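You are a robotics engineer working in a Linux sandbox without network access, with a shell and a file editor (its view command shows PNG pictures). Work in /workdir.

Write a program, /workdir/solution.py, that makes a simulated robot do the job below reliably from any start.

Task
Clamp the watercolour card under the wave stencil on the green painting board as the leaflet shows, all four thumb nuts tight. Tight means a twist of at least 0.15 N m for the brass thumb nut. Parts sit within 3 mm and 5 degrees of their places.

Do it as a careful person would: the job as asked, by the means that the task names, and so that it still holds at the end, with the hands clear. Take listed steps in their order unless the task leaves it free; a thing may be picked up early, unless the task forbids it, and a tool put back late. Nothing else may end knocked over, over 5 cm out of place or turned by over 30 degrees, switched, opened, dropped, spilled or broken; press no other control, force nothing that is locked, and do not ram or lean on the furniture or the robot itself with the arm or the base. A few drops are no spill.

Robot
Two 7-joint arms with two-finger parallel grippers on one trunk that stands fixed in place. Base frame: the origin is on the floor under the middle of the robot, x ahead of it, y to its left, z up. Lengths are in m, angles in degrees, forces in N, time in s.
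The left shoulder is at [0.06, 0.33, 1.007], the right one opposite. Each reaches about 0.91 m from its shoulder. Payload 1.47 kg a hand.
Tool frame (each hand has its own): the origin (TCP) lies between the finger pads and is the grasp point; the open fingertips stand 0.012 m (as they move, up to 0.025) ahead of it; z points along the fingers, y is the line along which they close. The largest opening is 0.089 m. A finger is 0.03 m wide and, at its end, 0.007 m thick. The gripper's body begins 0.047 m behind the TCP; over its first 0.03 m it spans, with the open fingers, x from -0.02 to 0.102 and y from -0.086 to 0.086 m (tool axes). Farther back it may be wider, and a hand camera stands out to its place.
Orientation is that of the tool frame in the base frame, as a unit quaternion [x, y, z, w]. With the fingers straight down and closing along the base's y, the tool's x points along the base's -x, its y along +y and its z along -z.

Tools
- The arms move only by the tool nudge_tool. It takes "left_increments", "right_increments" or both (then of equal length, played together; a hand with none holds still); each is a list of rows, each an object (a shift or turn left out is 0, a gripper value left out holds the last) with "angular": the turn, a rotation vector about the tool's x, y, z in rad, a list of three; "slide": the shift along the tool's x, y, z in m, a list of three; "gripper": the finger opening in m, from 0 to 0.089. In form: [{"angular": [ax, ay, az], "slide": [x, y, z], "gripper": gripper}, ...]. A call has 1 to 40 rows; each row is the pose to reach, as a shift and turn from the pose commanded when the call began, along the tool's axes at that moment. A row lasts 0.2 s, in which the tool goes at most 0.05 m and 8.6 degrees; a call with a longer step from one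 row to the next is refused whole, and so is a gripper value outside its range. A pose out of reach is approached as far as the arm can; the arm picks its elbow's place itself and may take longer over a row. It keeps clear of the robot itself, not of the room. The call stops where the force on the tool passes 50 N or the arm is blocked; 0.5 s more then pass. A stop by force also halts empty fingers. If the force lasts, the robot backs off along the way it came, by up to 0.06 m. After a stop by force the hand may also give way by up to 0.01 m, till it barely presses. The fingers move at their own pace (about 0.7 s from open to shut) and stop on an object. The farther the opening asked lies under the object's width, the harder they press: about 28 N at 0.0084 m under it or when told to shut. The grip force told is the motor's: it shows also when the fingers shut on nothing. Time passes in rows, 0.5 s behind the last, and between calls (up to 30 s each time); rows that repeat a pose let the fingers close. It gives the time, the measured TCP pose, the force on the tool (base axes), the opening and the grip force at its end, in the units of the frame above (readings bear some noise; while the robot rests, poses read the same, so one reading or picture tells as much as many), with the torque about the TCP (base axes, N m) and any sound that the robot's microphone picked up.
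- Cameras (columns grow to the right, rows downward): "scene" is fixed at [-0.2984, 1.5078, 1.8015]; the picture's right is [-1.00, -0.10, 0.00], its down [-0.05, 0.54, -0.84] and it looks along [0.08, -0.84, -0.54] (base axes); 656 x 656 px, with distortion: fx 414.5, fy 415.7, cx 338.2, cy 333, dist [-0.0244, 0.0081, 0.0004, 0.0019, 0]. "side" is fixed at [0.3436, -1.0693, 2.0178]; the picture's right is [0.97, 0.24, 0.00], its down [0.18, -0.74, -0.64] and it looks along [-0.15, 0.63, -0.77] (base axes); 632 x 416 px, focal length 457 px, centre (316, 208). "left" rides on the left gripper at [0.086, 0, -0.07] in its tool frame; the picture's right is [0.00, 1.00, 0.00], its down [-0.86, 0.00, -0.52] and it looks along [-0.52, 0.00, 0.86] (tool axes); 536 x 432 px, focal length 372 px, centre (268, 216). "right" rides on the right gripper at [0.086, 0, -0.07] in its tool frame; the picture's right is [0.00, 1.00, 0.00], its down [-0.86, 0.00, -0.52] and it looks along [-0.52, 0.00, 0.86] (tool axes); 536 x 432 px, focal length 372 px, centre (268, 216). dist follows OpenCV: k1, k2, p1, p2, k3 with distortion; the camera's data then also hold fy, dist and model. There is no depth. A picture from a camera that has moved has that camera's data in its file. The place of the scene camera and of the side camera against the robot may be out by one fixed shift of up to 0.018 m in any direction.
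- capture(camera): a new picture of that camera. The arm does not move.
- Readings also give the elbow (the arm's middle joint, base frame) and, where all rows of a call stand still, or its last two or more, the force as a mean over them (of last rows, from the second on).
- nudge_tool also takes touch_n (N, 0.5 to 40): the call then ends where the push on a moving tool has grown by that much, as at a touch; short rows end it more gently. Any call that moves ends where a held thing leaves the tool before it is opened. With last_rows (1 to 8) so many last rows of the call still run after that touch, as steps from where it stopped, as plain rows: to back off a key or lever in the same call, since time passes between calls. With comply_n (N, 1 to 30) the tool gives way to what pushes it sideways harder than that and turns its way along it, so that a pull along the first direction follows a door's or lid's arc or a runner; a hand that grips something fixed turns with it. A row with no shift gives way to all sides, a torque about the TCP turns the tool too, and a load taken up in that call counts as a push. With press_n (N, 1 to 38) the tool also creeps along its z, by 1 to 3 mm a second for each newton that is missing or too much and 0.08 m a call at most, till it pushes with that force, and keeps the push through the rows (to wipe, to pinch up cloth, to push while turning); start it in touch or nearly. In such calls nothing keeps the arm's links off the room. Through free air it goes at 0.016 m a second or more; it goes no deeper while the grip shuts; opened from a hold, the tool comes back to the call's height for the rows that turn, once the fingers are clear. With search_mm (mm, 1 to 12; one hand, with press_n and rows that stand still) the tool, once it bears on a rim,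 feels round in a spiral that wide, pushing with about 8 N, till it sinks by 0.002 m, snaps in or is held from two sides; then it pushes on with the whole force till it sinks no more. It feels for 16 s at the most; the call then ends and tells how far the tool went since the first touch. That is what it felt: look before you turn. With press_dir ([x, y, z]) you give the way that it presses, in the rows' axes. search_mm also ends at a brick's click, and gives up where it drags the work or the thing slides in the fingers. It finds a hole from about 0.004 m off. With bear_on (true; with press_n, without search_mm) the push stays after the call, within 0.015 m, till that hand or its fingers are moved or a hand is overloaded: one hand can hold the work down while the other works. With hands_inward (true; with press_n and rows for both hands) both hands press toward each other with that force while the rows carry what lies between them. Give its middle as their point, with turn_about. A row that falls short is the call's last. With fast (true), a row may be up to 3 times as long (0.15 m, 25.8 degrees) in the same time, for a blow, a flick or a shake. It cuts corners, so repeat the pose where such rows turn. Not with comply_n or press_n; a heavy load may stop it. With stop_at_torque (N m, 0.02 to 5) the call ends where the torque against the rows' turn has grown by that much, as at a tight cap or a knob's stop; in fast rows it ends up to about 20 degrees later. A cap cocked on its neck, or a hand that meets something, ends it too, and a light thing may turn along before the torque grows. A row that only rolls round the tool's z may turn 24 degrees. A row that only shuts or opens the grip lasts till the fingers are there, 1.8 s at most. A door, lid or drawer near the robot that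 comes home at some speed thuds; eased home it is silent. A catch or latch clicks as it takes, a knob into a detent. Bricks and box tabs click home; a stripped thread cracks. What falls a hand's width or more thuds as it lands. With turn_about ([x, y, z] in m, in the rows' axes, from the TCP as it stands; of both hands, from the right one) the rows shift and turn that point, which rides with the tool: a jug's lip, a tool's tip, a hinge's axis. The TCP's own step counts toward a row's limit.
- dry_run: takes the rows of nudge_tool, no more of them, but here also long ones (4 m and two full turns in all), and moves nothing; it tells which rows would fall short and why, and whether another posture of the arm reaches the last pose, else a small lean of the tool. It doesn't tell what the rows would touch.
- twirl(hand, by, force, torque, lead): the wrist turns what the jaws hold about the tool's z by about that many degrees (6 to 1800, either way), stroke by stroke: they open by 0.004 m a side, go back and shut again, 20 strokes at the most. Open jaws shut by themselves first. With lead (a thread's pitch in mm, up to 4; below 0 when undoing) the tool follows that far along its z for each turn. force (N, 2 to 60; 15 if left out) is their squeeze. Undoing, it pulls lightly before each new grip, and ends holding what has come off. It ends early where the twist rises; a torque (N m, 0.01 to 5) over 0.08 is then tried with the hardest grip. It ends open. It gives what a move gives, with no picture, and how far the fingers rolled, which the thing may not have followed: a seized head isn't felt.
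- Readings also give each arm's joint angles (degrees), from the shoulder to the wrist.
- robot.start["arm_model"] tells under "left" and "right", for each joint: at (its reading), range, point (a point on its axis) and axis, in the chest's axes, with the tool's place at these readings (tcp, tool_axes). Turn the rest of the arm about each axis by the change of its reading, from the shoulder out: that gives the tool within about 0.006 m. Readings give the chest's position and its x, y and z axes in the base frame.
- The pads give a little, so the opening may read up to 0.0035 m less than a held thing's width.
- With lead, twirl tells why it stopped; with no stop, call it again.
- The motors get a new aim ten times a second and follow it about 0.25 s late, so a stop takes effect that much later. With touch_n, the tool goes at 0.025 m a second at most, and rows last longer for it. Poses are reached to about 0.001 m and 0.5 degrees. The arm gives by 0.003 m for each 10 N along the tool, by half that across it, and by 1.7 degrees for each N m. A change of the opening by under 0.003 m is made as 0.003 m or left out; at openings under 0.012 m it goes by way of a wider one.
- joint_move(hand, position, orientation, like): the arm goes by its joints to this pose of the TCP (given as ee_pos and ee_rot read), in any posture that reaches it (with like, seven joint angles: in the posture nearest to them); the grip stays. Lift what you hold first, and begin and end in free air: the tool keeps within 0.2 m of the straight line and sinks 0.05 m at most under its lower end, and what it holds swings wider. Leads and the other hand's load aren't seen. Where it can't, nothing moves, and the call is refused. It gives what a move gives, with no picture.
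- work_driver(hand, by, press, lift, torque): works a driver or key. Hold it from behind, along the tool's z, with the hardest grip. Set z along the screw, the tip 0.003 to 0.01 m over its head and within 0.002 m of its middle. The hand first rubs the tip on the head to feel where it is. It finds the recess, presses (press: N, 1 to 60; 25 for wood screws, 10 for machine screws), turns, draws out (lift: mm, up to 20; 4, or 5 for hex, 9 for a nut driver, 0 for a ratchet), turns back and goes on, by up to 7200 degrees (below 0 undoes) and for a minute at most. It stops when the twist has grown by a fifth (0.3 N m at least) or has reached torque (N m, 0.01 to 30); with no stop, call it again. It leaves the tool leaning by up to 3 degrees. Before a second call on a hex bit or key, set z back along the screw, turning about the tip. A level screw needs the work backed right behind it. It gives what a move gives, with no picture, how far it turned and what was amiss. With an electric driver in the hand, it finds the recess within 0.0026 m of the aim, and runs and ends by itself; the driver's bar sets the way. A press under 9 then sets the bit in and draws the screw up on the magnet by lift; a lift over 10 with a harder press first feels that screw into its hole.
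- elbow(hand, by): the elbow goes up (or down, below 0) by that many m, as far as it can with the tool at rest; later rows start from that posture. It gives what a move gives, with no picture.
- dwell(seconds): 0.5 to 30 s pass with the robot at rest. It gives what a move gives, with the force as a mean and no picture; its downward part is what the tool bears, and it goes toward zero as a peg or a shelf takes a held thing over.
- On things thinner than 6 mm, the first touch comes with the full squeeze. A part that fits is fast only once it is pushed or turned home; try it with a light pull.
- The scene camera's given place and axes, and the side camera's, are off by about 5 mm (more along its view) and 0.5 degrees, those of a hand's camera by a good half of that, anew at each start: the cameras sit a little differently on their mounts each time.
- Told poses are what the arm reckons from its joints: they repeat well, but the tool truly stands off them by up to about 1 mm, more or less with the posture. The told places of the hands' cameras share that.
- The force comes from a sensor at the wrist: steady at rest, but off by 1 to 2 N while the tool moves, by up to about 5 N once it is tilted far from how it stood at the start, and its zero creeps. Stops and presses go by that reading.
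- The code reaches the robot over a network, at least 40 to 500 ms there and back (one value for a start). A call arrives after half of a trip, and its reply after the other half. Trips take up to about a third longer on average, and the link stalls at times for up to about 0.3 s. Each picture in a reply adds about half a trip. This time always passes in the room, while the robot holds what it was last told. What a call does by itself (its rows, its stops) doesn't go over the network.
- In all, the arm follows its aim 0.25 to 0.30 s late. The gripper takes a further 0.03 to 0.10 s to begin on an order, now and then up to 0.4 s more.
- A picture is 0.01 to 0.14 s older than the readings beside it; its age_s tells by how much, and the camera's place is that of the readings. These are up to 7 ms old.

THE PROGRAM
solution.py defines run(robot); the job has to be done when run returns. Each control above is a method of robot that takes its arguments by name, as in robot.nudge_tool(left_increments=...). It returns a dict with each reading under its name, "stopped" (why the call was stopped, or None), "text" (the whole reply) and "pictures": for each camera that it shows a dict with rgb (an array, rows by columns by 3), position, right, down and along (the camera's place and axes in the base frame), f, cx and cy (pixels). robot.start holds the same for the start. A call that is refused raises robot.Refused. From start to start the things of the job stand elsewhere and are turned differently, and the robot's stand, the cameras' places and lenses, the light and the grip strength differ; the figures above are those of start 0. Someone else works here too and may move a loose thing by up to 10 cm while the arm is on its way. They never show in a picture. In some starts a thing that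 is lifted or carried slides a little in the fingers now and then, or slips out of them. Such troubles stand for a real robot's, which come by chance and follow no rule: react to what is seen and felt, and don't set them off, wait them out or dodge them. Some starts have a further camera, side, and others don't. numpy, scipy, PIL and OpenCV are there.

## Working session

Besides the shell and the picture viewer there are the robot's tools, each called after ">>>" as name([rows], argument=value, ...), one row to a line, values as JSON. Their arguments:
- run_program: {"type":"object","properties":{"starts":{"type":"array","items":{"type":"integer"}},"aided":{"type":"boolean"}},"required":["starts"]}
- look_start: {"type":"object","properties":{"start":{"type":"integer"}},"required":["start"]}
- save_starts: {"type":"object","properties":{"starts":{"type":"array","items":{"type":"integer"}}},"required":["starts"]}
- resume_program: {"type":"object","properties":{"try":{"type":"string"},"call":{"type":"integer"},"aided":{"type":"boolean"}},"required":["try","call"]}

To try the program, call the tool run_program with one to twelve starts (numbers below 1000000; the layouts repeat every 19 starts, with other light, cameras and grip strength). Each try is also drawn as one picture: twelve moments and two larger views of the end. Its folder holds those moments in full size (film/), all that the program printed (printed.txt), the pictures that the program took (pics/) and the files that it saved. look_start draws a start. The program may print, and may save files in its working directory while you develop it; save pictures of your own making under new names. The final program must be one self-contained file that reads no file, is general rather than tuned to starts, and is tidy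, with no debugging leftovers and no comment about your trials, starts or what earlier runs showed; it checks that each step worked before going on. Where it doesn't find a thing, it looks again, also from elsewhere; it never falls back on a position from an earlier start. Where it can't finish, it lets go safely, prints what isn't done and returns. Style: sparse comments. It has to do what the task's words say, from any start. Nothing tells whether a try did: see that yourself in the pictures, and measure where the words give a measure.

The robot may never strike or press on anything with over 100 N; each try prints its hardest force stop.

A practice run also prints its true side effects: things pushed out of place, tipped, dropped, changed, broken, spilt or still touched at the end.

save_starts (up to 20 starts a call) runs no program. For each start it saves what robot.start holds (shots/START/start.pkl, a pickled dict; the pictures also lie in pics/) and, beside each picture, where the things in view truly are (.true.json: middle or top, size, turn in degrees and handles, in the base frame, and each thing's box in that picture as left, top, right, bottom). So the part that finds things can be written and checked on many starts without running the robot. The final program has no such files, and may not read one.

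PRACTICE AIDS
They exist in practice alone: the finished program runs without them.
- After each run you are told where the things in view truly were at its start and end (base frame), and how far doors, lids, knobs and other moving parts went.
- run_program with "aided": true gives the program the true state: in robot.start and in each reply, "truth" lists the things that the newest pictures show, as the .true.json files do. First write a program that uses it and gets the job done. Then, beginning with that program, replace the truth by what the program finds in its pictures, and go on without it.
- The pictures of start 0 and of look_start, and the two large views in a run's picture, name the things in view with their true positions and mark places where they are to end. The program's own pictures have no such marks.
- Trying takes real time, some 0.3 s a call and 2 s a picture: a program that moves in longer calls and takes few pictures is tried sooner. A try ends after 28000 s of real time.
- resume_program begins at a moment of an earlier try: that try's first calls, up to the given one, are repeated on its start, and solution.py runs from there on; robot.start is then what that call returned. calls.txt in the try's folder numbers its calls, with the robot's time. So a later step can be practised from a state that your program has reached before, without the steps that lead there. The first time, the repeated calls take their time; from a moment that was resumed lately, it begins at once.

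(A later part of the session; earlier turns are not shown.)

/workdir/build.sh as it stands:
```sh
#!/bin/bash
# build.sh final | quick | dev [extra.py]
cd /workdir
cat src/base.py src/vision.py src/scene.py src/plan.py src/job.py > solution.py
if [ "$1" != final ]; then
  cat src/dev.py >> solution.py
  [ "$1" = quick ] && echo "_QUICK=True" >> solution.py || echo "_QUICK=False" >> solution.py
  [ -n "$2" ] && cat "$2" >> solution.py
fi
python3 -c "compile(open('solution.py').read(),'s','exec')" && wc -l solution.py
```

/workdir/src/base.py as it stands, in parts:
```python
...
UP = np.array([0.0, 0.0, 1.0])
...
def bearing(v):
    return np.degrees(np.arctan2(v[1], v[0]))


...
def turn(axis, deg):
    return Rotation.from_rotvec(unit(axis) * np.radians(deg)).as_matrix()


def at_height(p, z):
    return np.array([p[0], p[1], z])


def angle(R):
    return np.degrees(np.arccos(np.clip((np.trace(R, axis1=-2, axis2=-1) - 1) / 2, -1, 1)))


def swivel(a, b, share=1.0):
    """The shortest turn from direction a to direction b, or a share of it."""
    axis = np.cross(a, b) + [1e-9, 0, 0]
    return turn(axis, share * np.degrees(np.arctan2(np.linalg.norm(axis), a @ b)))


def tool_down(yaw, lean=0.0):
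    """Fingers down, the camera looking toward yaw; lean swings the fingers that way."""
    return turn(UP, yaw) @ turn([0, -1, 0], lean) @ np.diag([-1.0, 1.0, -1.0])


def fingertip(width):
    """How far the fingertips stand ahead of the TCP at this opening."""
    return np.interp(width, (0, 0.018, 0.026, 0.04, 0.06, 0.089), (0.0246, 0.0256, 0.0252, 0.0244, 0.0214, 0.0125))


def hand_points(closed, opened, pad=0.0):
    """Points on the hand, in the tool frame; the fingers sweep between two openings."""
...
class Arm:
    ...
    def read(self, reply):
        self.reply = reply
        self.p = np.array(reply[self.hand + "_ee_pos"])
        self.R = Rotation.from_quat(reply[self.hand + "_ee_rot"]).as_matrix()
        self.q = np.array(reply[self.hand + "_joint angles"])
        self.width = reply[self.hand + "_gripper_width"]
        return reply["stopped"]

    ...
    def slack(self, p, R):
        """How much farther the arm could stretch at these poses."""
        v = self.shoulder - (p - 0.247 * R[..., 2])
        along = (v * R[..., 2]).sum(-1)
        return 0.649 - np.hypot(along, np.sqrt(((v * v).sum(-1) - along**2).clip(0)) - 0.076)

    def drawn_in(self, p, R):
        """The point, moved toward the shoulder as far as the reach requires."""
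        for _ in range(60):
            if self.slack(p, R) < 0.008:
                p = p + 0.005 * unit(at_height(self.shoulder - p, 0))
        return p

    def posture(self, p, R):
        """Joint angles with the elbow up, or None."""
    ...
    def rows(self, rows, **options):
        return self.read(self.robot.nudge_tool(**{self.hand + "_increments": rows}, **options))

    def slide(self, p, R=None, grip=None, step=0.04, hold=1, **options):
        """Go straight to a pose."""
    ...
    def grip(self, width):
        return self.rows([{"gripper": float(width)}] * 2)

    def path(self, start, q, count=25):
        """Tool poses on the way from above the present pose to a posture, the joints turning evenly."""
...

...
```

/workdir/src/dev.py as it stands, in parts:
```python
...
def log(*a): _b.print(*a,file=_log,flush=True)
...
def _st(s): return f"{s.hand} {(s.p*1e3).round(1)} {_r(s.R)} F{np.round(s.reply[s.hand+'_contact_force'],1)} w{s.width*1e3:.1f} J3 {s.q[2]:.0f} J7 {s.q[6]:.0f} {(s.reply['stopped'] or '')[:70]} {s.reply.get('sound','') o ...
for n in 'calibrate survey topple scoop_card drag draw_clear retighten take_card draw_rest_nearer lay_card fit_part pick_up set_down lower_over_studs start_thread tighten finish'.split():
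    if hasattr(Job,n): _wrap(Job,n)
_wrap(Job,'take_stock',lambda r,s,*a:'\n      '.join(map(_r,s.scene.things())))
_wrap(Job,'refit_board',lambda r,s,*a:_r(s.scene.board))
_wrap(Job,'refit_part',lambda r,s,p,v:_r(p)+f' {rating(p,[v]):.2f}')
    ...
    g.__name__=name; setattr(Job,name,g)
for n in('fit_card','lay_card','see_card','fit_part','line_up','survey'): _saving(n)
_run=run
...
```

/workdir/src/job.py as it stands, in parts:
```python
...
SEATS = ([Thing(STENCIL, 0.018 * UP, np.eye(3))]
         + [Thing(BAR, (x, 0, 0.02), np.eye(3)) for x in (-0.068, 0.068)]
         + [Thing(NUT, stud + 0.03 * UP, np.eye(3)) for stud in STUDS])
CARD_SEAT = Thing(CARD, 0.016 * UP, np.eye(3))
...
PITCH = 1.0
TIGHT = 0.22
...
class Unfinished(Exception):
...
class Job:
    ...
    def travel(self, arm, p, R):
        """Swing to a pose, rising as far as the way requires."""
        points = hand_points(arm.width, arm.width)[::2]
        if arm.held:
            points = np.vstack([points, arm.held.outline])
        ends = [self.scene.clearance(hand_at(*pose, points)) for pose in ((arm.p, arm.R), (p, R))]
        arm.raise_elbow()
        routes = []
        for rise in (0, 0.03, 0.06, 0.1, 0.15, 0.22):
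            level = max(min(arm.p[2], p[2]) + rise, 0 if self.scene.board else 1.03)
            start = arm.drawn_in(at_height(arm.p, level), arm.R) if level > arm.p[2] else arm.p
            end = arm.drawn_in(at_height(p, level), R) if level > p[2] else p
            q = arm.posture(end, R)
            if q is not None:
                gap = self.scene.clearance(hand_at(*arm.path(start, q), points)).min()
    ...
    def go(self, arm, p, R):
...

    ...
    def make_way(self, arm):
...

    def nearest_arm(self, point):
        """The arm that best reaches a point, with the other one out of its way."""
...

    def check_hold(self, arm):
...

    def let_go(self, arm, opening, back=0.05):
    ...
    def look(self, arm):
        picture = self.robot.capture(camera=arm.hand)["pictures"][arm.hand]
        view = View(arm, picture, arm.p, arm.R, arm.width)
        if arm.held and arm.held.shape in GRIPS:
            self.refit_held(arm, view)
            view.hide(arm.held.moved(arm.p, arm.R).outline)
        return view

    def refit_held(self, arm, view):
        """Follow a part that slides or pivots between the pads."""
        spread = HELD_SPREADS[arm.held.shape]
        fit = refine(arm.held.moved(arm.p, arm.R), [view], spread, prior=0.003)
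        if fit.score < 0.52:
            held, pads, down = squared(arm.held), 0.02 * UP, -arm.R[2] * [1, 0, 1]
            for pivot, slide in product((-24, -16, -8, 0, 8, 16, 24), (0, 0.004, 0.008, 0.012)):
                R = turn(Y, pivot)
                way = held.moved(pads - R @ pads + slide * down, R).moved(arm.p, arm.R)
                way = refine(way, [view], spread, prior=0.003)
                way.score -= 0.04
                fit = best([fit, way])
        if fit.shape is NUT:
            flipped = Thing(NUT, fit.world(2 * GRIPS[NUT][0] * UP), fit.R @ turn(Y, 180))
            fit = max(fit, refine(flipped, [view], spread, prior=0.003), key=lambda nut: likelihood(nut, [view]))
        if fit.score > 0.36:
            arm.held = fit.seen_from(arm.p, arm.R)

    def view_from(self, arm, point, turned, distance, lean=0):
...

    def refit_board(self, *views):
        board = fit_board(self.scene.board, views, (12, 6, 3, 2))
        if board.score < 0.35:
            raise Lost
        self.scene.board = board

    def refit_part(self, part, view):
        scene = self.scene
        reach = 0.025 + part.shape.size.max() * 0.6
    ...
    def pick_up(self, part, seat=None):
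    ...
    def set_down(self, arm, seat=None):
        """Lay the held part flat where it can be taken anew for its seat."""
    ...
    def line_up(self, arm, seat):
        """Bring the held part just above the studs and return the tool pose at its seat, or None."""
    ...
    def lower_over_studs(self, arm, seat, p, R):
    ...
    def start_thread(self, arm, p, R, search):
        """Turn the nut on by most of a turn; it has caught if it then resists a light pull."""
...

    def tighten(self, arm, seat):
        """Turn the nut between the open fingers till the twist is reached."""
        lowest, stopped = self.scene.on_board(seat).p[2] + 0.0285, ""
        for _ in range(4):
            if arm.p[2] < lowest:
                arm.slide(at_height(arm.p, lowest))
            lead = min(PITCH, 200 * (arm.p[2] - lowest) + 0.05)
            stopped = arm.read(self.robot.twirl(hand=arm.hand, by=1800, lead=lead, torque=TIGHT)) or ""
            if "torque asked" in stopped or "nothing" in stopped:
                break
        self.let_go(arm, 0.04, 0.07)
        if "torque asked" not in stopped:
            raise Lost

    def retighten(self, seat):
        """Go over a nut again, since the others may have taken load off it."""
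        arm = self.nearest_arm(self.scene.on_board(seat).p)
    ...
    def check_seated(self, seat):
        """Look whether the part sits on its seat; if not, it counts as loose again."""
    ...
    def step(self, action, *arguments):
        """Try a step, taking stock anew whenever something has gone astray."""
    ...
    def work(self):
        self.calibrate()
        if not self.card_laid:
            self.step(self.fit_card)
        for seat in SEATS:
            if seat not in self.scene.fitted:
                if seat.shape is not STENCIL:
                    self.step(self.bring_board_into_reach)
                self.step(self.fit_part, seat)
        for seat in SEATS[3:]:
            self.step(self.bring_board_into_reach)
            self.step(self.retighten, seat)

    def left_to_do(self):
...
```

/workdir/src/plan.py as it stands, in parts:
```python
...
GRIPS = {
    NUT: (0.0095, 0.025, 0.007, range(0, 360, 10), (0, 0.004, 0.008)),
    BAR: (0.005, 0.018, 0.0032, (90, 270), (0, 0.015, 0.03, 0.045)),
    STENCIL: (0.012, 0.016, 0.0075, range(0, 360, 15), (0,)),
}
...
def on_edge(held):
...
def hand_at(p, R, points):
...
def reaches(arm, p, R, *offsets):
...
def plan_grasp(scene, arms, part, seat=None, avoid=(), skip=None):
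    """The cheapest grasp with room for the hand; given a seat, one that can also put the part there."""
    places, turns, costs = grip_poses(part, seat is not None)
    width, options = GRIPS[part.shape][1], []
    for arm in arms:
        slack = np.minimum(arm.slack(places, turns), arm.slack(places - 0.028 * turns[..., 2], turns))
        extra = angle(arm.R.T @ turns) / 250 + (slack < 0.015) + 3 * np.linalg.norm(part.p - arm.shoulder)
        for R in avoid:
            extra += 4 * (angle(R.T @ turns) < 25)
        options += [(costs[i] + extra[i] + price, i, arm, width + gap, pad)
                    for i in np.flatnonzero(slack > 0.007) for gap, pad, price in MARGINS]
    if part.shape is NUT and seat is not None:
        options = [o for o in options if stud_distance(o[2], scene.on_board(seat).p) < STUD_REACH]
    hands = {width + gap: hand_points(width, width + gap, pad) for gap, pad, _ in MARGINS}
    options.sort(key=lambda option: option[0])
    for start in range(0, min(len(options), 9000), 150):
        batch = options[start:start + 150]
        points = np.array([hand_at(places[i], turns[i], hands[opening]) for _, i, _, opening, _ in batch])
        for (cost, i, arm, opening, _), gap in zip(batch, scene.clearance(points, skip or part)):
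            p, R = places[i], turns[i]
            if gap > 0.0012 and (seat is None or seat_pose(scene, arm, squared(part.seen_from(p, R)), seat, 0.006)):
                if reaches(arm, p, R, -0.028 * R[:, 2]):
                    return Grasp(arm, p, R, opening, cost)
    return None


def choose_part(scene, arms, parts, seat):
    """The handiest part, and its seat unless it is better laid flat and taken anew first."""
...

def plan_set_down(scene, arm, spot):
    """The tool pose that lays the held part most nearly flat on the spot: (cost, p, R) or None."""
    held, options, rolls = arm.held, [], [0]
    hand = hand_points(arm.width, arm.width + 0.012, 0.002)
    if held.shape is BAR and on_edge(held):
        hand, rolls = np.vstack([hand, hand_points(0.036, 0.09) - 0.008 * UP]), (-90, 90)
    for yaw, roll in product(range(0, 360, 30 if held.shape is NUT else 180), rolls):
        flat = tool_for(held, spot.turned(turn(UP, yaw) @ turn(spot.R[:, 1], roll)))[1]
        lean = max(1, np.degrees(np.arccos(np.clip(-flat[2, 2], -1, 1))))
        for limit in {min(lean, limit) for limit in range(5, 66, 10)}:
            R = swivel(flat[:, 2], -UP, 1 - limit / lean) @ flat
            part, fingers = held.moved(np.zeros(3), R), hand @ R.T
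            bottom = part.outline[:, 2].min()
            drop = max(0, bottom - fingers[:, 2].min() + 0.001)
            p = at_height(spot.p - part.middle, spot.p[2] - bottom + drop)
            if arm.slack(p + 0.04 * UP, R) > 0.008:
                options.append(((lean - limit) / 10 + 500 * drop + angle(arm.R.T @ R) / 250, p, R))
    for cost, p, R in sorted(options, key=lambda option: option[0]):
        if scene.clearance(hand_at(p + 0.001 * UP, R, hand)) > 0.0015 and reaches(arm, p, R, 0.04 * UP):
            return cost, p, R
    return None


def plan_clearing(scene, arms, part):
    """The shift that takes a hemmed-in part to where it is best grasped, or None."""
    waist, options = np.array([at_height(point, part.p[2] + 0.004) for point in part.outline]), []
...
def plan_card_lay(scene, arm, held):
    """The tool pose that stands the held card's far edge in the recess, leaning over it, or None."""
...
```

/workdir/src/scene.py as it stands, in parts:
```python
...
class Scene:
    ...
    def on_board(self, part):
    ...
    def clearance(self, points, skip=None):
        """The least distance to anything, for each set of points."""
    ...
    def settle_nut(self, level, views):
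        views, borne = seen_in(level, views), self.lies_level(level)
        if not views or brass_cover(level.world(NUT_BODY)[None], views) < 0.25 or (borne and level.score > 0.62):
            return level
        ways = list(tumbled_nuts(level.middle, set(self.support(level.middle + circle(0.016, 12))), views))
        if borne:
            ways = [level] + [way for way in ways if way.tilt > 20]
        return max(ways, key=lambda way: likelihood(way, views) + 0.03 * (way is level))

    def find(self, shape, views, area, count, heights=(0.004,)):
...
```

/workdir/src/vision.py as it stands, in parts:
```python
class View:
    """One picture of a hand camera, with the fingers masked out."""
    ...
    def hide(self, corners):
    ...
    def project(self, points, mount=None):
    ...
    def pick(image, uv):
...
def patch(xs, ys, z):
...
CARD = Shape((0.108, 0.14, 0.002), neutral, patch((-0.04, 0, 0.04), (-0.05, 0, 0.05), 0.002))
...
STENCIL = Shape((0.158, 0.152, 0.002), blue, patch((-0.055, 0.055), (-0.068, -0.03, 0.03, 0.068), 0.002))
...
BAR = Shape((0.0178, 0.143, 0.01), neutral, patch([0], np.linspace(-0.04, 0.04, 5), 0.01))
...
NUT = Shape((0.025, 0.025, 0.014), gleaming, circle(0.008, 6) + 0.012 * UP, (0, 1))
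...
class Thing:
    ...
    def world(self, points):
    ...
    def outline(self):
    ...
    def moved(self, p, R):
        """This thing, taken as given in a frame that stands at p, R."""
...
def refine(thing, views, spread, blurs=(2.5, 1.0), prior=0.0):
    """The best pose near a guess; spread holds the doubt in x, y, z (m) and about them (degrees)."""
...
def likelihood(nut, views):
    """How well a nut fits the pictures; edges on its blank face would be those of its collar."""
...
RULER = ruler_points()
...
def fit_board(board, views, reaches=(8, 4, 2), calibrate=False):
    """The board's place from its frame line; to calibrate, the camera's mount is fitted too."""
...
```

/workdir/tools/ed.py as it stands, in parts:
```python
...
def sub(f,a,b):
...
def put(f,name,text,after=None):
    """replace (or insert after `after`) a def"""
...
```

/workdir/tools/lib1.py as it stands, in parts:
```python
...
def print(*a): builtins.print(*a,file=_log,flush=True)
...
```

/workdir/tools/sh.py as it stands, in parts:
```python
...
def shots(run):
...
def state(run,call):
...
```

View /workdir/view/a.png

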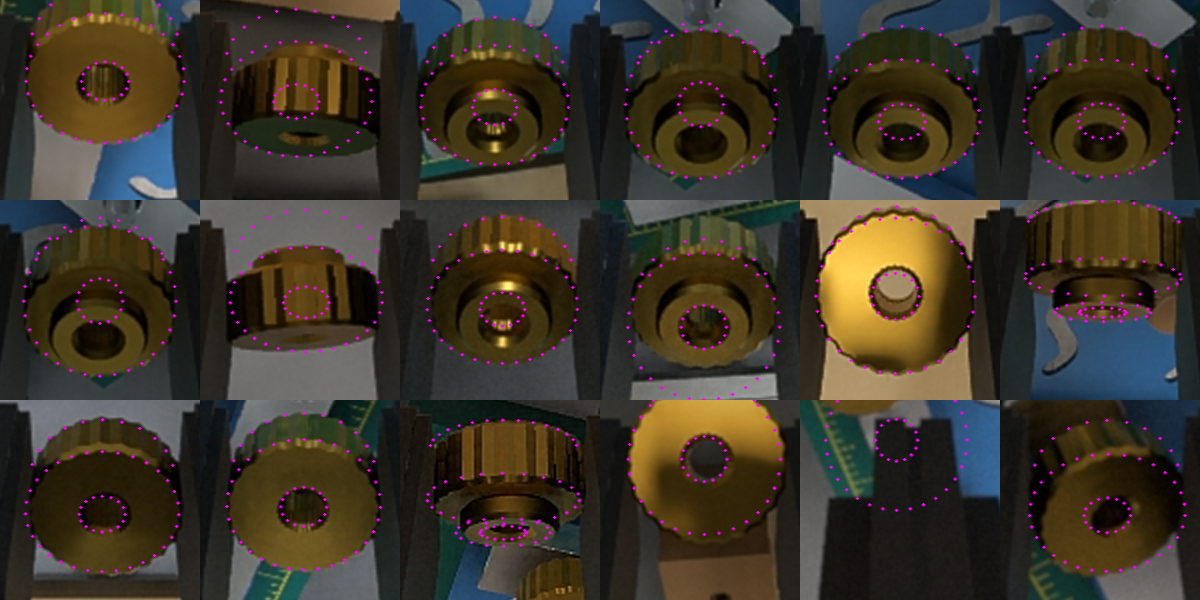

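```bash
cd /workdir && python3 - <<'E'
import sys; sys.path.insert(0,'tools')
from ed import *
sub('job','''            flipped = Thing(NUT, fit.world(2 * GRIPS[NUT][0] * UP), fit.R @ turn(Y, 180))
            fit = max(fit, refine(flipped, [view], spread, prior=0.003), key=lambda nut: likelihood(nut, [view]))
''','''            flipped = Thing(NUT, fit.world(2 * GRIPS[NUT][0] * UP), fit.R @ turn(Y, 180))
            flipped = refine(flipped, [view], spread, prior=0.003)
            if likelihood(flipped, [view]) > likelihood(fit, [view]) + 0.12:
                fit = flipped
''')
put('job','refit_board','''    def refit_board(self, *views):
        """A wide search can mistake a ruler tick for the frame line, so it has to be clearly better."""
        near, far = (fit_board(self.scene.board, views, reaches) for reaches in ((5, 3, 2), (12, 6, 3, 2)))
        board = far if far.score > near.score + 0.04 else near
        if board.score < 0.35:
            raise Lost
        self.scene.board = board
''')
put('job','tighten','''    def tighten(self, arm, seat):
        """Turn the nut between the open fingers till the twist is reached."""
        lowest, stopped = self.scene.on_board(seat).p[2] + 0.0285, ""
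        for _ in range(4):
            lead = float(np.clip(200 * (arm.p[2] - lowest), 0.05, PITCH))
            stopped = arm.read(self.robot.twirl(hand=arm.hand, by=1800, lead=lead, torque=TIGHT)) or ""
            if "torque asked" in stopped or "nothing" in stopped:
                break
            # the hand drifts up or down from stroke to stroke
            height = np.clip(arm.p[2], lowest, lowest + 0.005)
            if height != arm.p[2]:
                arm.slide(at_height(arm.p, height))
        self.let_go(arm, 0.04, 0.07)
        if "torque asked" not in stopped:
            raise Lost
''')
put('job','retighten','''    def screw_down(self, seat):
        """Tighten a nut that is on its stud already."""
        arm = self.nearest_arm(self.scene.on_board(seat).p)
        R = tool_down(bearing(self.scene.on_board(seat).p - arm.shoulder) - 25)
        arm.grip(0.06)
        self.travel(arm, arm.drawn_in(self.scene.on_board(seat).p + 0.065 * UP, R), R)
        self.refit_board(self.look(arm))
        p = self.scene.on_board(seat).p + 0.032 * UP
        arm.slide(p + 0.025 * UP, R, grip=0.036, hold=2)
        if arm.slide(p, R, step=0.002, touch_n=4):
            self.let_go(arm, 0.04)
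            raise Lost
        self.tighten(arm, seat)
''')
put('job','fit_part','''    def put_on(self, seat):
        scene = self.scene
        arm = next((arm for arm in self.arms if arm.held), None)
        part, misses = None, 0
        for _ in range(7):
            if arm is None:
                parts = [part] if part else [thing for thing in scene.loose if thing.shape is seat.shape]
                part, goal = choose_part(scene, self.arms, parts, seat)
                if part is None and any(map(self.draw_clear, parts)):
                    continue
                arm = part and (self.pick_up(part, goal) or self.pick_up(part))
                if arm is None:
                    raise Lost
            pose = self.line_up(arm, seat)
            if pose is None:
                if seat.shape is STENCIL:
                    raise Unfinished("the stencil cannot be brought over the board")
                arm, part = None, self.set_down(arm, seat)
            elif seat.shape is NUT and self.start_thread(arm, *pose, search=misses > 0):
                return self.tighten(arm, seat)
            elif seat.shape is not NUT and self.lower_over_studs(arm, seat, *pose):
                return None
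            else:
                arm.slide(arm.drawn_in(arm.p + 0.03 * UP, arm.R), step=0.008)
                misses += 1
                if misses > (1 if seat.shape is STENCIL else 3):
                    break
        raise Lost

    def fit_part(self, seat):
        scene = self.scene
        if seat not in scene.fitted:
            started = [nut for nut in scene.loose if nut.shape is seat.shape is NUT
                       and np.linalg.norm((nut.middle - scene.on_board(seat).p)[:2]) < 0.006]
            if started:
                self.screw_down(seat)
                scene.loose.remove(started[0])
            else:
                self.put_on(seat)
            scene.fitted.append(seat)
        self.check_seated(seat)
''')
sub('job','''        for seat in SEATS[3:]:
            self.step(self.bring_board_into_reach)
            self.step(self.retighten, seat)
''','''        # each nut takes some load off the others
        for seat in SEATS[3:]:
            self.step(self.bring_board_into_reach)
            self.step(self.screw_down, seat)
            self.tight.append(seat)
''')
sub('dev','retighten','screw_down')
sub('plan','''    width, options = GRIPS[part.shape][1], []
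    for arm in arms:
''','''    width, options = GRIPS[part.shape][1], []
    tips = np.array(patch((-0.015, 0.015), (-width / 2, width / 2), fingertip(width)))
    clear = scene.clearance(hand_at(places, turns, tips), skip or part) > 0.0012
    for arm in arms:
''')
sub('plan','for i in np.flatnonzero(slack > 0.007) for gap','for i in np.flatnonzero(clear & (slack > 0.007)) for gap')
put('plan','plan_set_down','''def plan_set_down(scene, arm, spot):
    """The tool pose that best lays the held part on the spot, an upturned nut on its rim: (cost, p, R) or None."""
    held, options, rolls = arm.held, [], [np.eye(3)]
    hand = hand_points(arm.width, arm.width + 0.012, 0.002)
    if held.shape is BAR and on_edge(held):
        hand, rolls = np.vstack([hand, hand_points(0.022, 0.06) - 0.008 * UP]), (turn(Y, -90), turn(Y, 90))
    elif held.shape is NUT and held.R[2, 2] > 0.7:
        rolls = (turn(X, -90), turn(X, 90))
    for yaw, roll in product(range(0, 360, 30 if held.shape is NUT else 180), rolls):
        flat = turn(UP, yaw) @ spot.R @ roll @ held.R.T
        lean = max(1, np.degrees(np.arccos(np.clip(-flat[2, 2], -1, 1))))
        for limit in {min(lean, limit) for limit in range(5, 66, 10)}:
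            R = swivel(flat[:, 2], -UP, 1 - limit / lean) @ flat
            part, fingers = held.moved(np.zeros(3), R), hand @ R.T
            bottom = part.outline[:, 2].min()
            drop = max(0, bottom - fingers[:, 2].min() + 0.001)
            p = at_height(spot.p - part.middle, spot.p[2] - bottom + drop)
            if arm.slack(p + 0.04 * UP, R) > 0.008:
                askew = (lean - limit) / 10 + 3 * (lean - limit > 40)
                options.append((askew + 500 * drop + angle(arm.R.T @ R) / 250, p, R))
    for cost, p, R in sorted(options, key=lambda option: option[0]):
        if scene.clearance(hand_at(p + 0.001 * UP, R, hand)) > 0.0015 and reaches(arm, p, R, 0.04 * UP):
            return cost, p, R
    return None
''')
sub('scene','''        return max(ways, key=lambda way: likelihood(way, views) + 0.03 * (way is level))
''','''        way = max(ways, key=lambda way: likelihood(way, views) + 0.03 * (way is level))
        if borne and way.tilt > 168:
            way = refine(Thing(NUT, at_height(way.middle, level.p[2] + NUT.size[2]), turn(X, 180)), views,
                         (0.001, 0.001, 0, 0, 0, 0), (1.5, 1.0))
        return way
''')
E
./build.sh dev; cat > /tmp/a.py <<'E'
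import sys,glob,re; sys.path.insert(0,'/workdir/tools')
from sh import *
seen=set()
for d in sorted(glob.glob('/workdir/runs/031*')+glob.glob('/workdir/runs/026*')+glob.glob('/workdir/runs/023*')):
    run=d.split('/')[-1]; n=int(run.split('start')[1])%19
    if n in seen: continue
    m=re.search(r'#(\d+) +> lay_card',open(d+'/log.txt').read())
    if not m: continue
    seen.add(n); j=state(run,int(m[1])); arm=[a for a in j.arms if a.held][0]
    v0=[v for v in shots(run).values() if v.held and v.held.shape is CARD][0]
    arm.q=arm.posture(v0.p,v0.R); p,R=plan_card_lay(j.scene,arm,arm.held); out=[]
    for rise,back in ((.05,0),(.1,0),(.1,.05),(.14,.05),(.12,.09)):
        q=arm.drawn_in(p+rise*UP-back*R[:,2]*[1,1,0],R)
        pic=dict(rgb=v0.rgb,f=v0.f,cx=v0.centre[0],cy=v0.centre[1],position=q+R@[.086,0,-.07],right=R@[0,1,0],down=R@[-.86,0,-.52],along=R@[-.52,0,.86])
        v=View(arm,pic,q,R,.002); c=arm.held.moved(q,R); v.hide(np.vstack([c.outline+s*.004*c.R[:,2] for s in(-1,1)]))
        vis=v.pick(v.free,v.project(j.scene.board.world(RULER[:,0])))[0]>.99
        out.append('%3d/%3d%s'%(vis[RULER[:,1,1]>0].sum(),vis[RULER[:,1,0]>0].sum(),' ' if arm.posture(q,R) is not None else '!'))
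    print(n,arm.hand,'t%.0f'%np.degrees(np.arccos(-R[2,2])),*out)
E
python3 /tmp/a.py
```

```text
1867 solution.py
12 left t48  21/  0  114/101  107/117  113/117  104/110 
13 left t48  46/  0  116/104  147/117  124/117  196/117 
14 left t48  97/  0  112/104  143/117  119/117  190/117 
15 left t48  25/  0  117/103   84/116  121/117  117/108 
16 left t48  22/  0  116/103   76/116  121/117  113/109 
17 left t48  23/  0  115/101  140/117  115/117  111/112 
18 left t48  20/  0  114/100   72/117  113/116  100/109 
0 left t48  20/  0  114/101   67/114  114/117  102/106 
1 left t48  30/  0  115/101  138/117  114/117! 123/117 
2 left t48  24/  0  118/102   79/112  122/117! 115/104 
5 left t48  25/  0  117/102   89/116  120/117  117/109 
6 left t48 106/  3  118/106  156/117  132/117  204/117 
7 left t48  18/  0  117/ 99   53/ 98  117/116   94/ 89 
8 left t48  44/ 12  118/106  157/117  133/117  206/117 
9 left t48  25/  0  114/101  138/117! 113/117! 112/112!
10 left t48  28/  0  115/100  136/117  115/117  117/112 
11 left t48 101/  0  114/104  145/117  120/117  191/117 
```

```bash
cd /workdir && python3 - <<'E'
import sys; sys.path.insert(0,'tools')
from ed import *
put('job','lay_card','''    def above_recess(self, arm, rise):
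        """Carry the card to this height over the pose in which it is laid, and return that pose."""
        pose = plan_card_lay(self.scene, arm, arm.held)
        if pose is None:
            raise Unfinished("the card cannot be laid on the board")
        p, R = pose
        self.go(arm, arm.drawn_in(p + rise * UP, R), R)
        return pose

    def lay_card(self, arm):
        self.make_way(arm)
        self.above_recess(arm, 0.1)
        self.refit_board(self.look(arm))
        arm.slide(*self.above_recess(arm, 0.035), step=0.002, touch_n=3)
        self.check_hold(arm)
        arm.rows([{"gripper": width} for width in (0.02, 0.04, 0.06, 0.07)])
        arm.held = None
        arm.slide(arm.p - 0.055 * arm.R[:, 2], step=0.01, hold=0)
        arm.slide(arm.drawn_in(arm.p + 0.06 * UP, arm.R))
        self.scene.fixtures[CARD] = self.scene.on_board(CARD_SEAT)
''')
sub('job','''        if arm.held and arm.held.shape in GRIPS:
            self.refit_held(arm, view)
            view.hide''','''        if arm.held:
            if arm.held.shape in GRIPS:
                self.refit_held(arm, view)
            view.hide''')
sub('dev',"for n in('fit_card','lay_card','see_card','fit_part','line_up','survey')","for n in('fit_card','lay_card','see_card','fit_part','line_up','survey','screw_down')")
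E
./build.sh dev
```

```text
1871 solution.py
```

>>> run_program(starts=[102,104,107,108,112,113,114,115,116,117,118,119])

```text
start 102: the program ran to its end; ended at 2565 s after 1001 calls; force stops 0; side effects: none; picture: runs/032_start102/film.png
truly, at the start (base frame, m): green painting board middle [0.684, -0.023, 0.759], turned 152.0 degrees; stiff watercolour card middle [0.794, 0.225, 0.806], turned -180.0 degrees; wave stencil middle [0.672, 0.225, 0.767], turned -90.0 degrees; clamp bar middle [0.757, -0.327, 0.753], turned 2.0 degrees; clamp bar middle [0.582, -0.367, 0.745], turned -180.0 degrees; brass thumb nut middle [0.657, -0.379, 0.751], turned -63.0 degrees; brass thumb nut middle [0.709, -0.293, 0.755], turned 163.0 degrees; brass thumb nut middle [0.586, -0.255, 0.747], turned -125.0 degrees; brass thumb nut middle [0.807, -0.207, 0.749], turned -24.0 degrees
truly, at the end (base frame, m): green painting board middle [0.616, -0.049, 0.759], turned 152.0 degrees; stiff watercolour card middle [0.615, -0.048, 0.756], turned -27.0 degrees; wave stencil middle [0.616, -0.049, 0.769], turned 152.0 degrees; clamp bar middle [0.556, -0.017, 0.765], turned -28.0 degrees; clamp bar middle [0.677, -0.08, 0.765], turned 152.0 degrees; brass thumb nut middle [0.652, -0.127, 0.777], turned 160.0 degrees; brass thumb nut middle [0.701, -0.034, 0.777], turned -137.0 degrees; brass thumb nut middle [0.58, 0.029, 0.777], turned -6.0 degrees; brass thumb nut middle [0.532, -0.063, 0.777], turned 126.0 degrees

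start 104: the program ran to its end; ended at 1448 s after 437 calls; force stops 0; side effects: none; picture: runs/032_start104/film.png
truly, at the start (base frame, m): green painting board middle [0.549, 0.023, 0.759], turned -115.0 degrees; stiff watercolour card middle [0.677, 0.27, 0.806], turned 177.0 degrees; wave stencil middle [0.555, 0.277, 0.767], turned -93.0 degrees; clamp bar middle [0.6, -0.149, 0.753], turned -90.0 degrees; clamp bar middle [0.6, -0.201, 0.753], turned -90.0 degrees; brass thumb nut middle [0.542, -0.334, 0.747], turned -119.0 degrees; brass thumb nut middle [0.632, -0.331, 0.747], turned 72.0 degrees; brass thumb nut middle [0.499, -0.269, 0.751], turned 63.0 degrees; brass thumb nut middle [0.762, -0.149, 0.747], turned 4.0 degrees; clamp board middle [0.6, -0.215, 0.744], turned -90.0 degrees; stencil rest middle [0.583, 0.275, 0.754], turned -93.0 degrees
truly, at the end (base frame, m): green painting board middle [0.549, 0.021, 0.759], turned -114.0 degrees; stiff watercolour card middle [0.549, 0.021, 0.757], turned 66.0 degrees; wave stencil middle [0.549, 0.02, 0.769], turned -114.0 degrees; clamp bar middle [0.577, 0.083, 0.765], turned -114.0 degrees; clamp bar middle [0.522, -0.041, 0.765], turned -114.0 degrees; brass thumb nut middle [0.569, -0.063, 0.777], turned -67.0 degrees; brass thumb nut middle [0.474, -0.02, 0.777], turned 132.0 degrees; brass thumb nut middle [0.53, 0.104, 0.777], turned 176.0 degrees; brass thumb nut middle [0.625, 0.061, 0.777], turned 20.0 degrees; large red pan middle [0.697, -0.492, 0.748], turned -94.0 degrees; large green pan middle [0.697, -0.552, 0.748], turned -84.0 degrees; large blue pan middle [0.697, -0.432, 0.748], turned -88.0 degrees

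start 107: the program ran to its end; ended at 1371 s after 410 calls; force stops 0; side effects: none; picture: runs/032_start107/film.png
truly, at the start (base frame, m): green painting board middle [0.642, 0.032, 0.759], turned -84.0 degrees; stiff watercolour card middle [0.711, 0.255, 0.806], turned 175.0 degrees; wave stencil middle [0.59, 0.266, 0.767], turned -95.0 degrees; clamp bar middle [0.481, -0.135, 0.751], turned 99.0 degrees; clamp bar middle [0.652, -0.118, 0.751], turned 105.0 degrees; brass thumb nut middle [0.634, -0.225, 0.755], turned -177.0 degrees; brass thumb nut middle [0.623, -0.295, 0.755], turned -101.0 degrees; brass thumb nut middle [0.514, -0.333, 0.747], turned 22.0 degrees; brass thumb nut middle [0.75, -0.24, 0.747], turned 55.0 degrees; clamp board middle [0.6, -0.215, 0.744], turned -90.0 degrees; stencil rest middle [0.618, 0.263, 0.754], turned -95.0 degrees
truly, at the end (base frame, m): green painting board middle [0.642, 0.032, 0.759], turned -85.0 degrees; stiff watercolour card middle [0.642, 0.032, 0.757], turned -84.0 degrees; wave stencil middle [0.643, 0.033, 0.769], turned -84.0 degrees; clamp bar middle [0.649, -0.034, 0.765], turned 96.0 degrees; clamp bar middle [0.636, 0.101, 0.765], turned 95.0 degrees; brass thumb nut middle [0.687, 0.105, 0.777], turned -86.0 degrees; brass thumb nut middle [0.597, -0.04, 0.777], turned -61.0 degrees; brass thumb nut middle [0.7, -0.03, 0.777], turned 85.0 degrees; brass thumb nut middle [0.584, 0.095, 0.777], turned -137.0 degrees; large red pan middle [0.697, -0.492, 0.748], turned -94.0 degrees; large green pan middle [0.697, -0.552, 0.748], turned -84.0 degrees

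start 108: the program ran to its end; ended at 1391 s after 355 calls; force stops 0; side effects: none; picture: runs/032_start108/film.png
truly, at the start (base frame, m): green painting board middle [0.531, -0.005, 0.759], turned -76.0 degrees; stiff watercolour card middle [0.694, 0.225, 0.806], turned -180.0 degrees; wave stencil middle [0.572, 0.225, 0.767], turned -90.0 degrees; clamp bar middle [0.592, -0.177, 0.753], turned -61.0 degrees; clamp bar middle [0.481, -0.252, 0.751], turned 84.0 degrees; brass thumb nut middle [0.641, -0.333, 0.755], turned 69.0 degrees; brass thumb nut middle [0.558, -0.375, 0.747], turned 169.0 degrees; brass thumb nut middle [0.633, -0.384, 0.747], turned -121.0 degrees; brass thumb nut middle [0.714, -0.301, 0.747], turned 102.0 degrees; clamp board middle [0.6, -0.265, 0.744], turned -90.0 degrees; large blue pan middle [0.697, -0.482, 0.748], turned -88.0 degrees; stencil rest middle [0.6, 0.225, 0.754], turned -90.0 degrees; large red pan middle [0.697, -0.542, 0.748], turned -94.0 degrees
truly, at the end (base frame, m): green painting board middle [0.531, -0.005, 0.759], turned -76.0 degrees; stiff watercolour card middle [0.531, -0.006, 0.757], turned -75.0 degrees; wave stencil middle [0.531, -0.006, 0.769], turned -75.0 degrees; clamp bar middle [0.514, 0.06, 0.765], turned -75.0 degrees; clamp bar middle [0.548, -0.071, 0.765], turned 105.0 degrees; brass thumb nut middle [0.497, -0.084, 0.777], turned 96.0 degrees; brass thumb nut middle [0.598, -0.058, 0.777], turned -131.0 degrees; brass thumb nut middle [0.564, 0.073, 0.777], turned -65.0 degrees; brass thumb nut middle [0.463, 0.047, 0.777], turned -92.0 degrees; large blue pan middle [0.697, -0.482, 0.748], turned -88.0 degrees; large red pan middle [0.697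, -0.542, 0.748], turned -94.0 degrees

start 112: the program ran to its end; ended at 1557 s after 531 calls; force stops 0; side effects: none; picture: runs/032_start112/film.png
truly, at the start (base frame, m): green painting board middle [0.662, 0.095, 0.759], turned 95.0 degrees; stiff watercolour card middle [0.717, 0.314, 0.806], turned -178.0 degrees; wave stencil middle [0.595, 0.311, 0.767], turned -88.0 degrees; clamp bar middle [0.538, -0.08, 0.749], turned -84.0 degrees; clamp bar middle [0.67, -0.263, 0.753], turned -84.0 degrees; brass thumb nut middle [0.553, -0.154, 0.755], turned -31.0 degrees; brass thumb nut middle [0.664, -0.202, 0.755], turned -159.0 degrees; brass thumb nut middle [0.486, -0.156, 0.747], turned -83.0 degrees; brass thumb nut middle [0.761, -0.198, 0.747], turned 98.0 degrees; clamp board middle [0.618, -0.178, 0.744], turned -90.0 degrees; stencil rest middle [0.623, 0.312, 0.754], turned -88.0 degrees; large blue pan middle [0.697, -0.382, 0.748], turned -88.0 degrees; large red pan middle [0.697, -0.442, 0.748], turned -94.0 degrees; large pink pan middle [0.77, -0.382, 0.748], turned -84.0 degrees; large green pan middle [0.697, -0.502, 0.748], turned -84.0 degrees; large black pan middle [0.77, -0.442, 0.748], turned -87.0 degrees
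truly, at the end (base frame, m): green painting board middle [0.647, 0.103, 0.759], turned 95.0 degrees; stiff watercolour card middle [0.648, 0.103, 0.757], turned -85.0 degrees; wave stencil middle [0.646, 0.104, 0.769], turned -85.0 degrees; clamp bar middle [0.642, 0.17, 0.765], turned -85.0 degrees; clamp bar middle [0.652, 0.035, 0.765], turned -85.0 degrees; brass thumb nut middle [0.601, 0.031, 0.777], turned 125.0 degrees; brass thumb nut middle [0.693, 0.175, 0.777], turned -26.0 degrees; brass thumb nut middle [0.705, 0.04, 0.777], turned -77.0 degrees; brass thumb nut middle [0.589, 0.166, 0.777], turned -160.0 degrees; large green pan middle [0.697, -0.502, 0.748], turned -84.0 degrees; large red pan middle [0.697, -0.442, 0.748], turned -94.0 degrees

start 113: the program ran to its end; ended at 1277 s after 379 calls; force stops 0; side effects: none; picture: runs/032_start113/film.png
truly, at the start (base frame, m): green painting board middle [0.647, -0.022, 0.759], turned -94.0 degrees; stiff watercolour card middle [0.688, 0.204, 0.806], turned 168.0 degrees; wave stencil middle [0.569, 0.229, 0.767], turned -102.0 degrees; clamp bar middle [0.552, -0.15, 0.745], turned 90.0 degrees; clamp bar middle [0.512, -0.325, 0.753], turned 94.0 degrees; brass thumb nut middle [0.627, -0.365, 0.751], turned 21.0 degrees; brass thumb nut middle [0.593, -0.213, 0.755], turned 155.0 degrees; brass thumb nut middle [0.502, -0.195, 0.755], turned -178.0 degrees; brass thumb nut middle [0.755, -0.366, 0.747], turned 148.0 degrees; clamp board middle [0.595, -0.267, 0.744], turned -90.0 degrees; stencil rest middle [0.596, 0.223, 0.754], turned -102.0 degrees
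truly, at the end (base frame, m): green painting board middle [0.647, -0.023, 0.759], turned -93.0 degrees; stiff watercolour card middle [0.647, -0.023, 0.757], turned -93.0 degrees; wave stencil middle [0.646, -0.023, 0.769], turned -93.0 degrees; clamp bar middle [0.65, 0.044, 0.765], turned 87.0 degrees; clamp bar middle [0.644, -0.091, 0.765], turned 87.0 degrees; brass thumb nut middle [0.599, 0.047, 0.777], turned -77.0 degrees; brass thumb nut middle [0.592, -0.088, 0.777], turned -175.0 degrees; brass thumb nut middle [0.696, -0.094, 0.777], turned -157.0 degrees; brass thumb nut middle [0.702, 0.042, 0.777], turned -130.0 degrees; large blue pan middle [0.697, -0.482, 0.748], turned -88.0 degrees; large red pan middle [0.697, -0.542, 0.748], turned -94.0 degrees

start 114: the program ran to its end; ended at 1374 s after 437 calls; force stops 0; side effects: none; picture: runs/032_start114/film.png
truly, at the start (base frame, m): green painting board middle [0.647, 0.035, 0.759], turned -91.0 degrees; stiff watercolour card middle [0.689, 0.255, 0.806], turned 173.0 degrees; wave stencil middle [0.568, 0.27, 0.767], turned -97.0 degrees; clamp bar middle [0.535, -0.102, 0.745], turned -79.0 degrees; clamp bar middle [0.591, -0.182, 0.753], turned -96.0 degrees; brass thumb nut middle [0.595, -0.322, 0.755], turned -127.0 degrees; brass thumb nut middle [0.502, -0.26, 0.751], turned 144.0 degrees; brass thumb nut middle [0.65, -0.331, 0.755], turned 99.0 degrees; brass thumb nut middle [0.709, -0.264, 0.751], turned -112.0 degrees; clamp board middle [0.608, -0.25, 0.744], turned -101.0 degrees; stencil rest middle [0.596, 0.267, 0.754], turned -97.0 degrees; large blue pan middle [0.697, -0.432, 0.748], turned -88.0 degrees
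truly, at the end (base frame, m): green painting board middle [0.648, 0.034, 0.759], turned -92.0 degrees; stiff watercolour card middle [0.648, 0.034, 0.757], turned -92.0 degrees; wave stencil middle [0.648, 0.033, 0.769], turned -92.0 degrees; clamp bar middle [0.646, -0.034, 0.765], turned -92.0 degrees; clamp bar middle [0.65, 0.102, 0.765], turned 88.0 degrees; brass thumb nut middle [0.593, -0.033, 0.777], turned -135.0 degrees; brass thumb nut middle [0.598, 0.103, 0.777], turned 164.0 degrees; brass thumb nut middle [0.697, -0.036, 0.777], turned -94.0 degrees; brass thumb nut middle [0.702, 0.1, 0.777], turned -8.0 degrees; large red pan middle [0.697, -0.492, 0.748], turned -94.0 degrees; large green pan middle [0.697, -0.552, 0.748], turned -84.0 degrees

start 115: the program ran to its end; ended at 1571 s after 489 calls; force stops 0; side effects: none; picture: runs/032_start115/film.png
truly, at the start (base frame, m): green painting board middle [0.62, -0.065, 0.759], turned 9.0 degrees; stiff watercolour card middle [0.711, 0.17, 0.806], turned -178.0 degrees; wave stencil middle [0.589, 0.167, 0.767], turned -88.0 degrees; clamp bar middle [0.561, -0.259, 0.753], turned -85.0 degrees; clamp bar middle [0.621, -0.304, 0.753], turned -88.0 degrees; brass thumb nut middle [0.486, -0.312, 0.747], turned 2.0 degrees; brass thumb nut middle [0.522, -0.375, 0.751], turned 157.0 degrees; brass thumb nut middle [0.577, -0.376, 0.755], turned 140.0 degrees; brass thumb nut middle [0.773, -0.376, 0.747], turned -58.0 degrees; clamp board middle [0.622, -0.318, 0.744], turned -88.0 degrees; large blue pan middle [0.697, -0.532, 0.748], turned -88.0 degrees; large red pan middle [0.697, -0.592, 0.748], turned -94.0 degrees; large green pan middle [0.697,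 -0.652, 0.748], turned -84.0 degrees; large pink pan middle [0.77, -0.532, 0.748], turned -84.0 degrees; stencil rest middle [0.617, 0.168, 0.754], turned -88.0 degrees; large black pan middle [0.77, -0.592, 0.748], turned -87.0 degrees
truly, at the end (base frame, m): green painting board middle [0.616, -0.066, 0.759], turned 9.0 degrees; stiff watercolour card middle [0.616, -0.066, 0.757], turned 9.0 degrees; wave stencil middle [0.616, -0.065, 0.769], turned -171.0 degrees; clamp bar middle [0.549, -0.076, 0.765], turned -171.0 degrees; clamp bar middle [0.683, -0.054, 0.765], turned -171.0 degrees; brass thumb nut middle [0.674, -0.004, 0.777], turned -125.0 degrees; brass thumb nut middle [0.691, -0.107, 0.777], turned 154.0 degrees; brass thumb nut middle [0.557, -0.128, 0.777], turned -63.0 degrees; brass thumb nut middle [0.54, -0.026, 0.777], turned -19.0 degrees; clamp board middle [0.622, -0.318, 0.744], turned -88.0 degrees; large blue pan middle [0.697, -0.532, 0.748], turned -88.0 degrees

start 116: the program ran to its end; ended at 1309 s after 381 calls; force stops 0; side effects: none; picture: runs/032_start116/film.png
truly, at the start (base frame, m): green painting board middle [0.544, -0.026, 0.759], turned -52.0 degrees; stiff watercolour card middle [0.694, 0.225, 0.806], turned -180.0 degrees; wave stencil middle [0.572, 0.225, 0.767], turned -90.0 degrees; clamp bar middle [0.6, -0.199, 0.753], turned -90.0 degrees; clamp bar middle [0.634, -0.245, 0.753], turned 81.0 degrees; brass thumb nut middle [0.668, -0.38, 0.747], turned -89.0 degrees; brass thumb nut middle [0.509, -0.279, 0.755], turned -146.0 degrees; brass thumb nut middle [0.511, -0.364, 0.749], turned -72.0 degrees; brass thumb nut middle [0.827, -0.263, 0.747], turned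 -34.0 degrees; clamp board middle [0.6, -0.265, 0.744], turned -90.0 degrees; stencil rest middle [0.6, 0.225, 0.754], turned -90.0 degrees; large blue pan middle [0.697, -0.482, 0.748], turned -88.0 degrees; large red pan middle [0.697, -0.542, 0.748], turned -94.0 degrees; large pink pan middle [0.77, -0.482, 0.748], turned -84.0 degrees; large green pan middle [0.697, -0.602, 0.748], turned -84.0 degrees; large black pan middle [0.77, -0.542, 0.748], turned -87.0 degrees
truly, at the end (base frame, m): green painting board middle [0.542, -0.03, 0.759], turned -50.0 degrees; stiff watercolour card middle [0.542, -0.03, 0.757], turned -50.0 degrees; wave stencil middle [0.543, -0.031, 0.769], turned -50.0 degrees; clamp bar middle [0.499, 0.022, 0.765], turned 129.0 degrees; clamp bar middle [0.586, -0.082, 0.765], turned 129.0 degrees; brass thumb nut middle [0.545, -0.116, 0.777], turned -26.0 degrees; brass thumb nut middle [0.626, -0.05, 0.777], turned -129.0 degrees; brass thumb nut middle [0.539, 0.055, 0.777], turned 26.0 degrees; brass thumb nut middle [0.459, -0.011, 0.777], turned -12.0 degrees; large blue pan middle [0.697, -0.482, 0.748], turned -88.0 degrees; large red pan middle [0.697, -0.542, 0.748], turned -94.0 degrees

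start 117: the program ran to its end; ended at 1766 s after 594 calls; force stops 0; side effects: none; picture: runs/032_start117/film.png
truly, at the start (base frame, m): green painting board middle [0.674, 0.096, 0.759], turned -10.0 degrees; stiff watercolour card middle [0.744, 0.325, 0.806], turned -180.0 degrees; wave stencil middle [0.622, 0.325, 0.767], turned -90.0 degrees; clamp bar middle [0.679, -0.125, 0.753], turned -102.0 degrees; clamp bar middle [0.668, -0.176, 0.753], turned -102.0 degrees; brass thumb nut middle [0.712, -0.272, 0.755], turned -59.0 degrees; brass thumb nut middle [0.534, -0.268, 0.747], turned 12.0 degrees; brass thumb nut middle [0.564, -0.166, 0.749], turned 147.0 degrees; brass thumb nut middle [0.73, -0.056, 0.747], turned 74.0 degrees; stencil rest middle [0.65, 0.325, 0.754], turned -90.0 degrees; clamp board middle [0.665, -0.189, 0.744], turned -102.0 degrees
truly, at the end (base frame, m): green painting board middle [0.644, 0.102, 0.759], turned -10.0 degrees; stiff watercolour card middle [0.644, 0.101, 0.757], turned -10.0 degrees; wave stencil middle [0.643, 0.101, 0.769], turned -10.0 degrees; clamp bar middle [0.711, 0.089, 0.765], turned 170.0 degrees; clamp bar middle [0.576, 0.113, 0.765], turned -10.0 degrees; brass thumb nut middle [0.586, 0.165, 0.777], turned 29.0 degrees; brass thumb nut middle [0.72, 0.141, 0.777], turned 114.0 degrees; brass thumb nut middle [0.701, 0.038, 0.777], turned -130.0 degrees; brass thumb nut middle [0.567, 0.063, 0.777], turned -126.0 degrees

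start 118: the program ran to its end; ended at 1345 s after 372 calls; force stops 0; side effects: none; picture: runs/032_start118/film.png
truly, at the start (base frame, m): green painting board middle [0.572, 0.101, 0.759], turned 94.0 degrees; stiff watercolour card middle [0.694, 0.325, 0.806], turned -180.0 degrees; wave stencil middle [0.572, 0.325, 0.767], turned -90.0 degrees; clamp bar middle [0.554, -0.12, 0.753], turned -86.0 degrees; clamp bar middle [0.557, -0.172, 0.753], turned -86.0 degrees; brass thumb nut middle [0.612, -0.046, 0.747], turned -86.0 degrees; brass thumb nut middle [0.627, -0.27, 0.755], turned 9.0 degrees; brass thumb nut middle [0.563, -0.05, 0.747], turned -47.0 degrees; brass thumb nut middle [0.721, -0.264, 0.747], turned 45.0 degrees; clamp board middle [0.558, -0.186, 0.744], turned -86.0 degrees; stencil rest middle [0.6, 0.325, 0.754], turned -90.0 degrees; large blue pan middle [0.697, -0.382, 0.748], turned -88.0 degrees
truly, at the end (base frame, m): green painting board middle [0.568, 0.097, 0.759], turned 91.0 degrees; stiff watercolour card middle [0.568, 0.097, 0.757], turned -88.0 degrees; wave stencil middle [0.568, 0.098, 0.769], turned -89.0 degrees; clamp bar middle [0.565, 0.165, 0.765], turned -89.0 degrees; clamp bar middle [0.569, 0.03, 0.765], turned -89.0 degrees; brass thumb nut middle [0.618, 0.166, 0.777], turned 27.0 degrees; brass thumb nut middle [0.518, 0.028, 0.777], turned 32.0 degrees; brass thumb nut middle [0.622, 0.03, 0.777], turned 122.0 degrees; brass thumb nut middle [0.514, 0.164, 0.777], turned -149.0 degrees; stencil rest middle [0.598, 0.325, 0.754], turned -90.0 degrees; large green pan middle [0.697, -0.502, 0.748], turned -84.0 degrees; large red pan middle [0.697, -0.442, 0.748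], turned -94.0 degrees

start 119: the program ran to its end; ended at 1699 s after 603 calls; force stops 0; side effects: none; picture: runs/032_start119/film.png
truly, at the start (base frame, m): green painting board middle [0.703, -0.055, 0.759], turned -98.0 degrees; stiff watercolour card middle [0.763, 0.167, 0.806], turned 177.0 degrees; wave stencil middle [0.641, 0.173, 0.767], turned -93.0 degrees; clamp bar middle [0.607, -0.21, 0.75], turned 71.0 degrees; clamp bar middle [0.536, -0.339, 0.745], turned -174.0 degrees; brass thumb nut middle [0.588, -0.43, 0.747], turned -87.0 degrees; brass thumb nut middle [0.635, -0.292, 0.755], turned -11.0 degrees; brass thumb nut middle [0.654, -0.431, 0.747], turned 50.0 degrees; brass thumb nut middle [0.741, -0.247, 0.755], turned 44.0 degrees; clamp board middle [0.65, -0.315, 0.744], turned -90.0 degrees; stencil rest middle [0.669, 0.172, 0.754], turned -93.0 degrees; large blue pan middle [0.747, -0.532, 0.748], turned -88.0 degrees
truly, at the end (base frame, m): green painting board middle [0.634, -0.041, 0.759], turned -98.0 degrees; stiff watercolour card middle [0.634, -0.041, 0.757], turned -98.0 degrees; wave stencil middle [0.633, -0.04, 0.769], turned -98.0 degrees; clamp bar middle [0.625, -0.107, 0.765], turned 82.0 degrees; clamp bar middle [0.645, 0.027, 0.765], turned -98.0 degrees; brass thumb nut middle [0.676, -0.115, 0.777], turned -27.0 degrees; brass thumb nut middle [0.573, -0.101, 0.777], turned 15.0 degrees; brass thumb nut middle [0.695, 0.019, 0.777], turned 154.0 degrees; brass thumb nut middle [0.592, 0.034, 0.777], turned -145.0 degrees
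```

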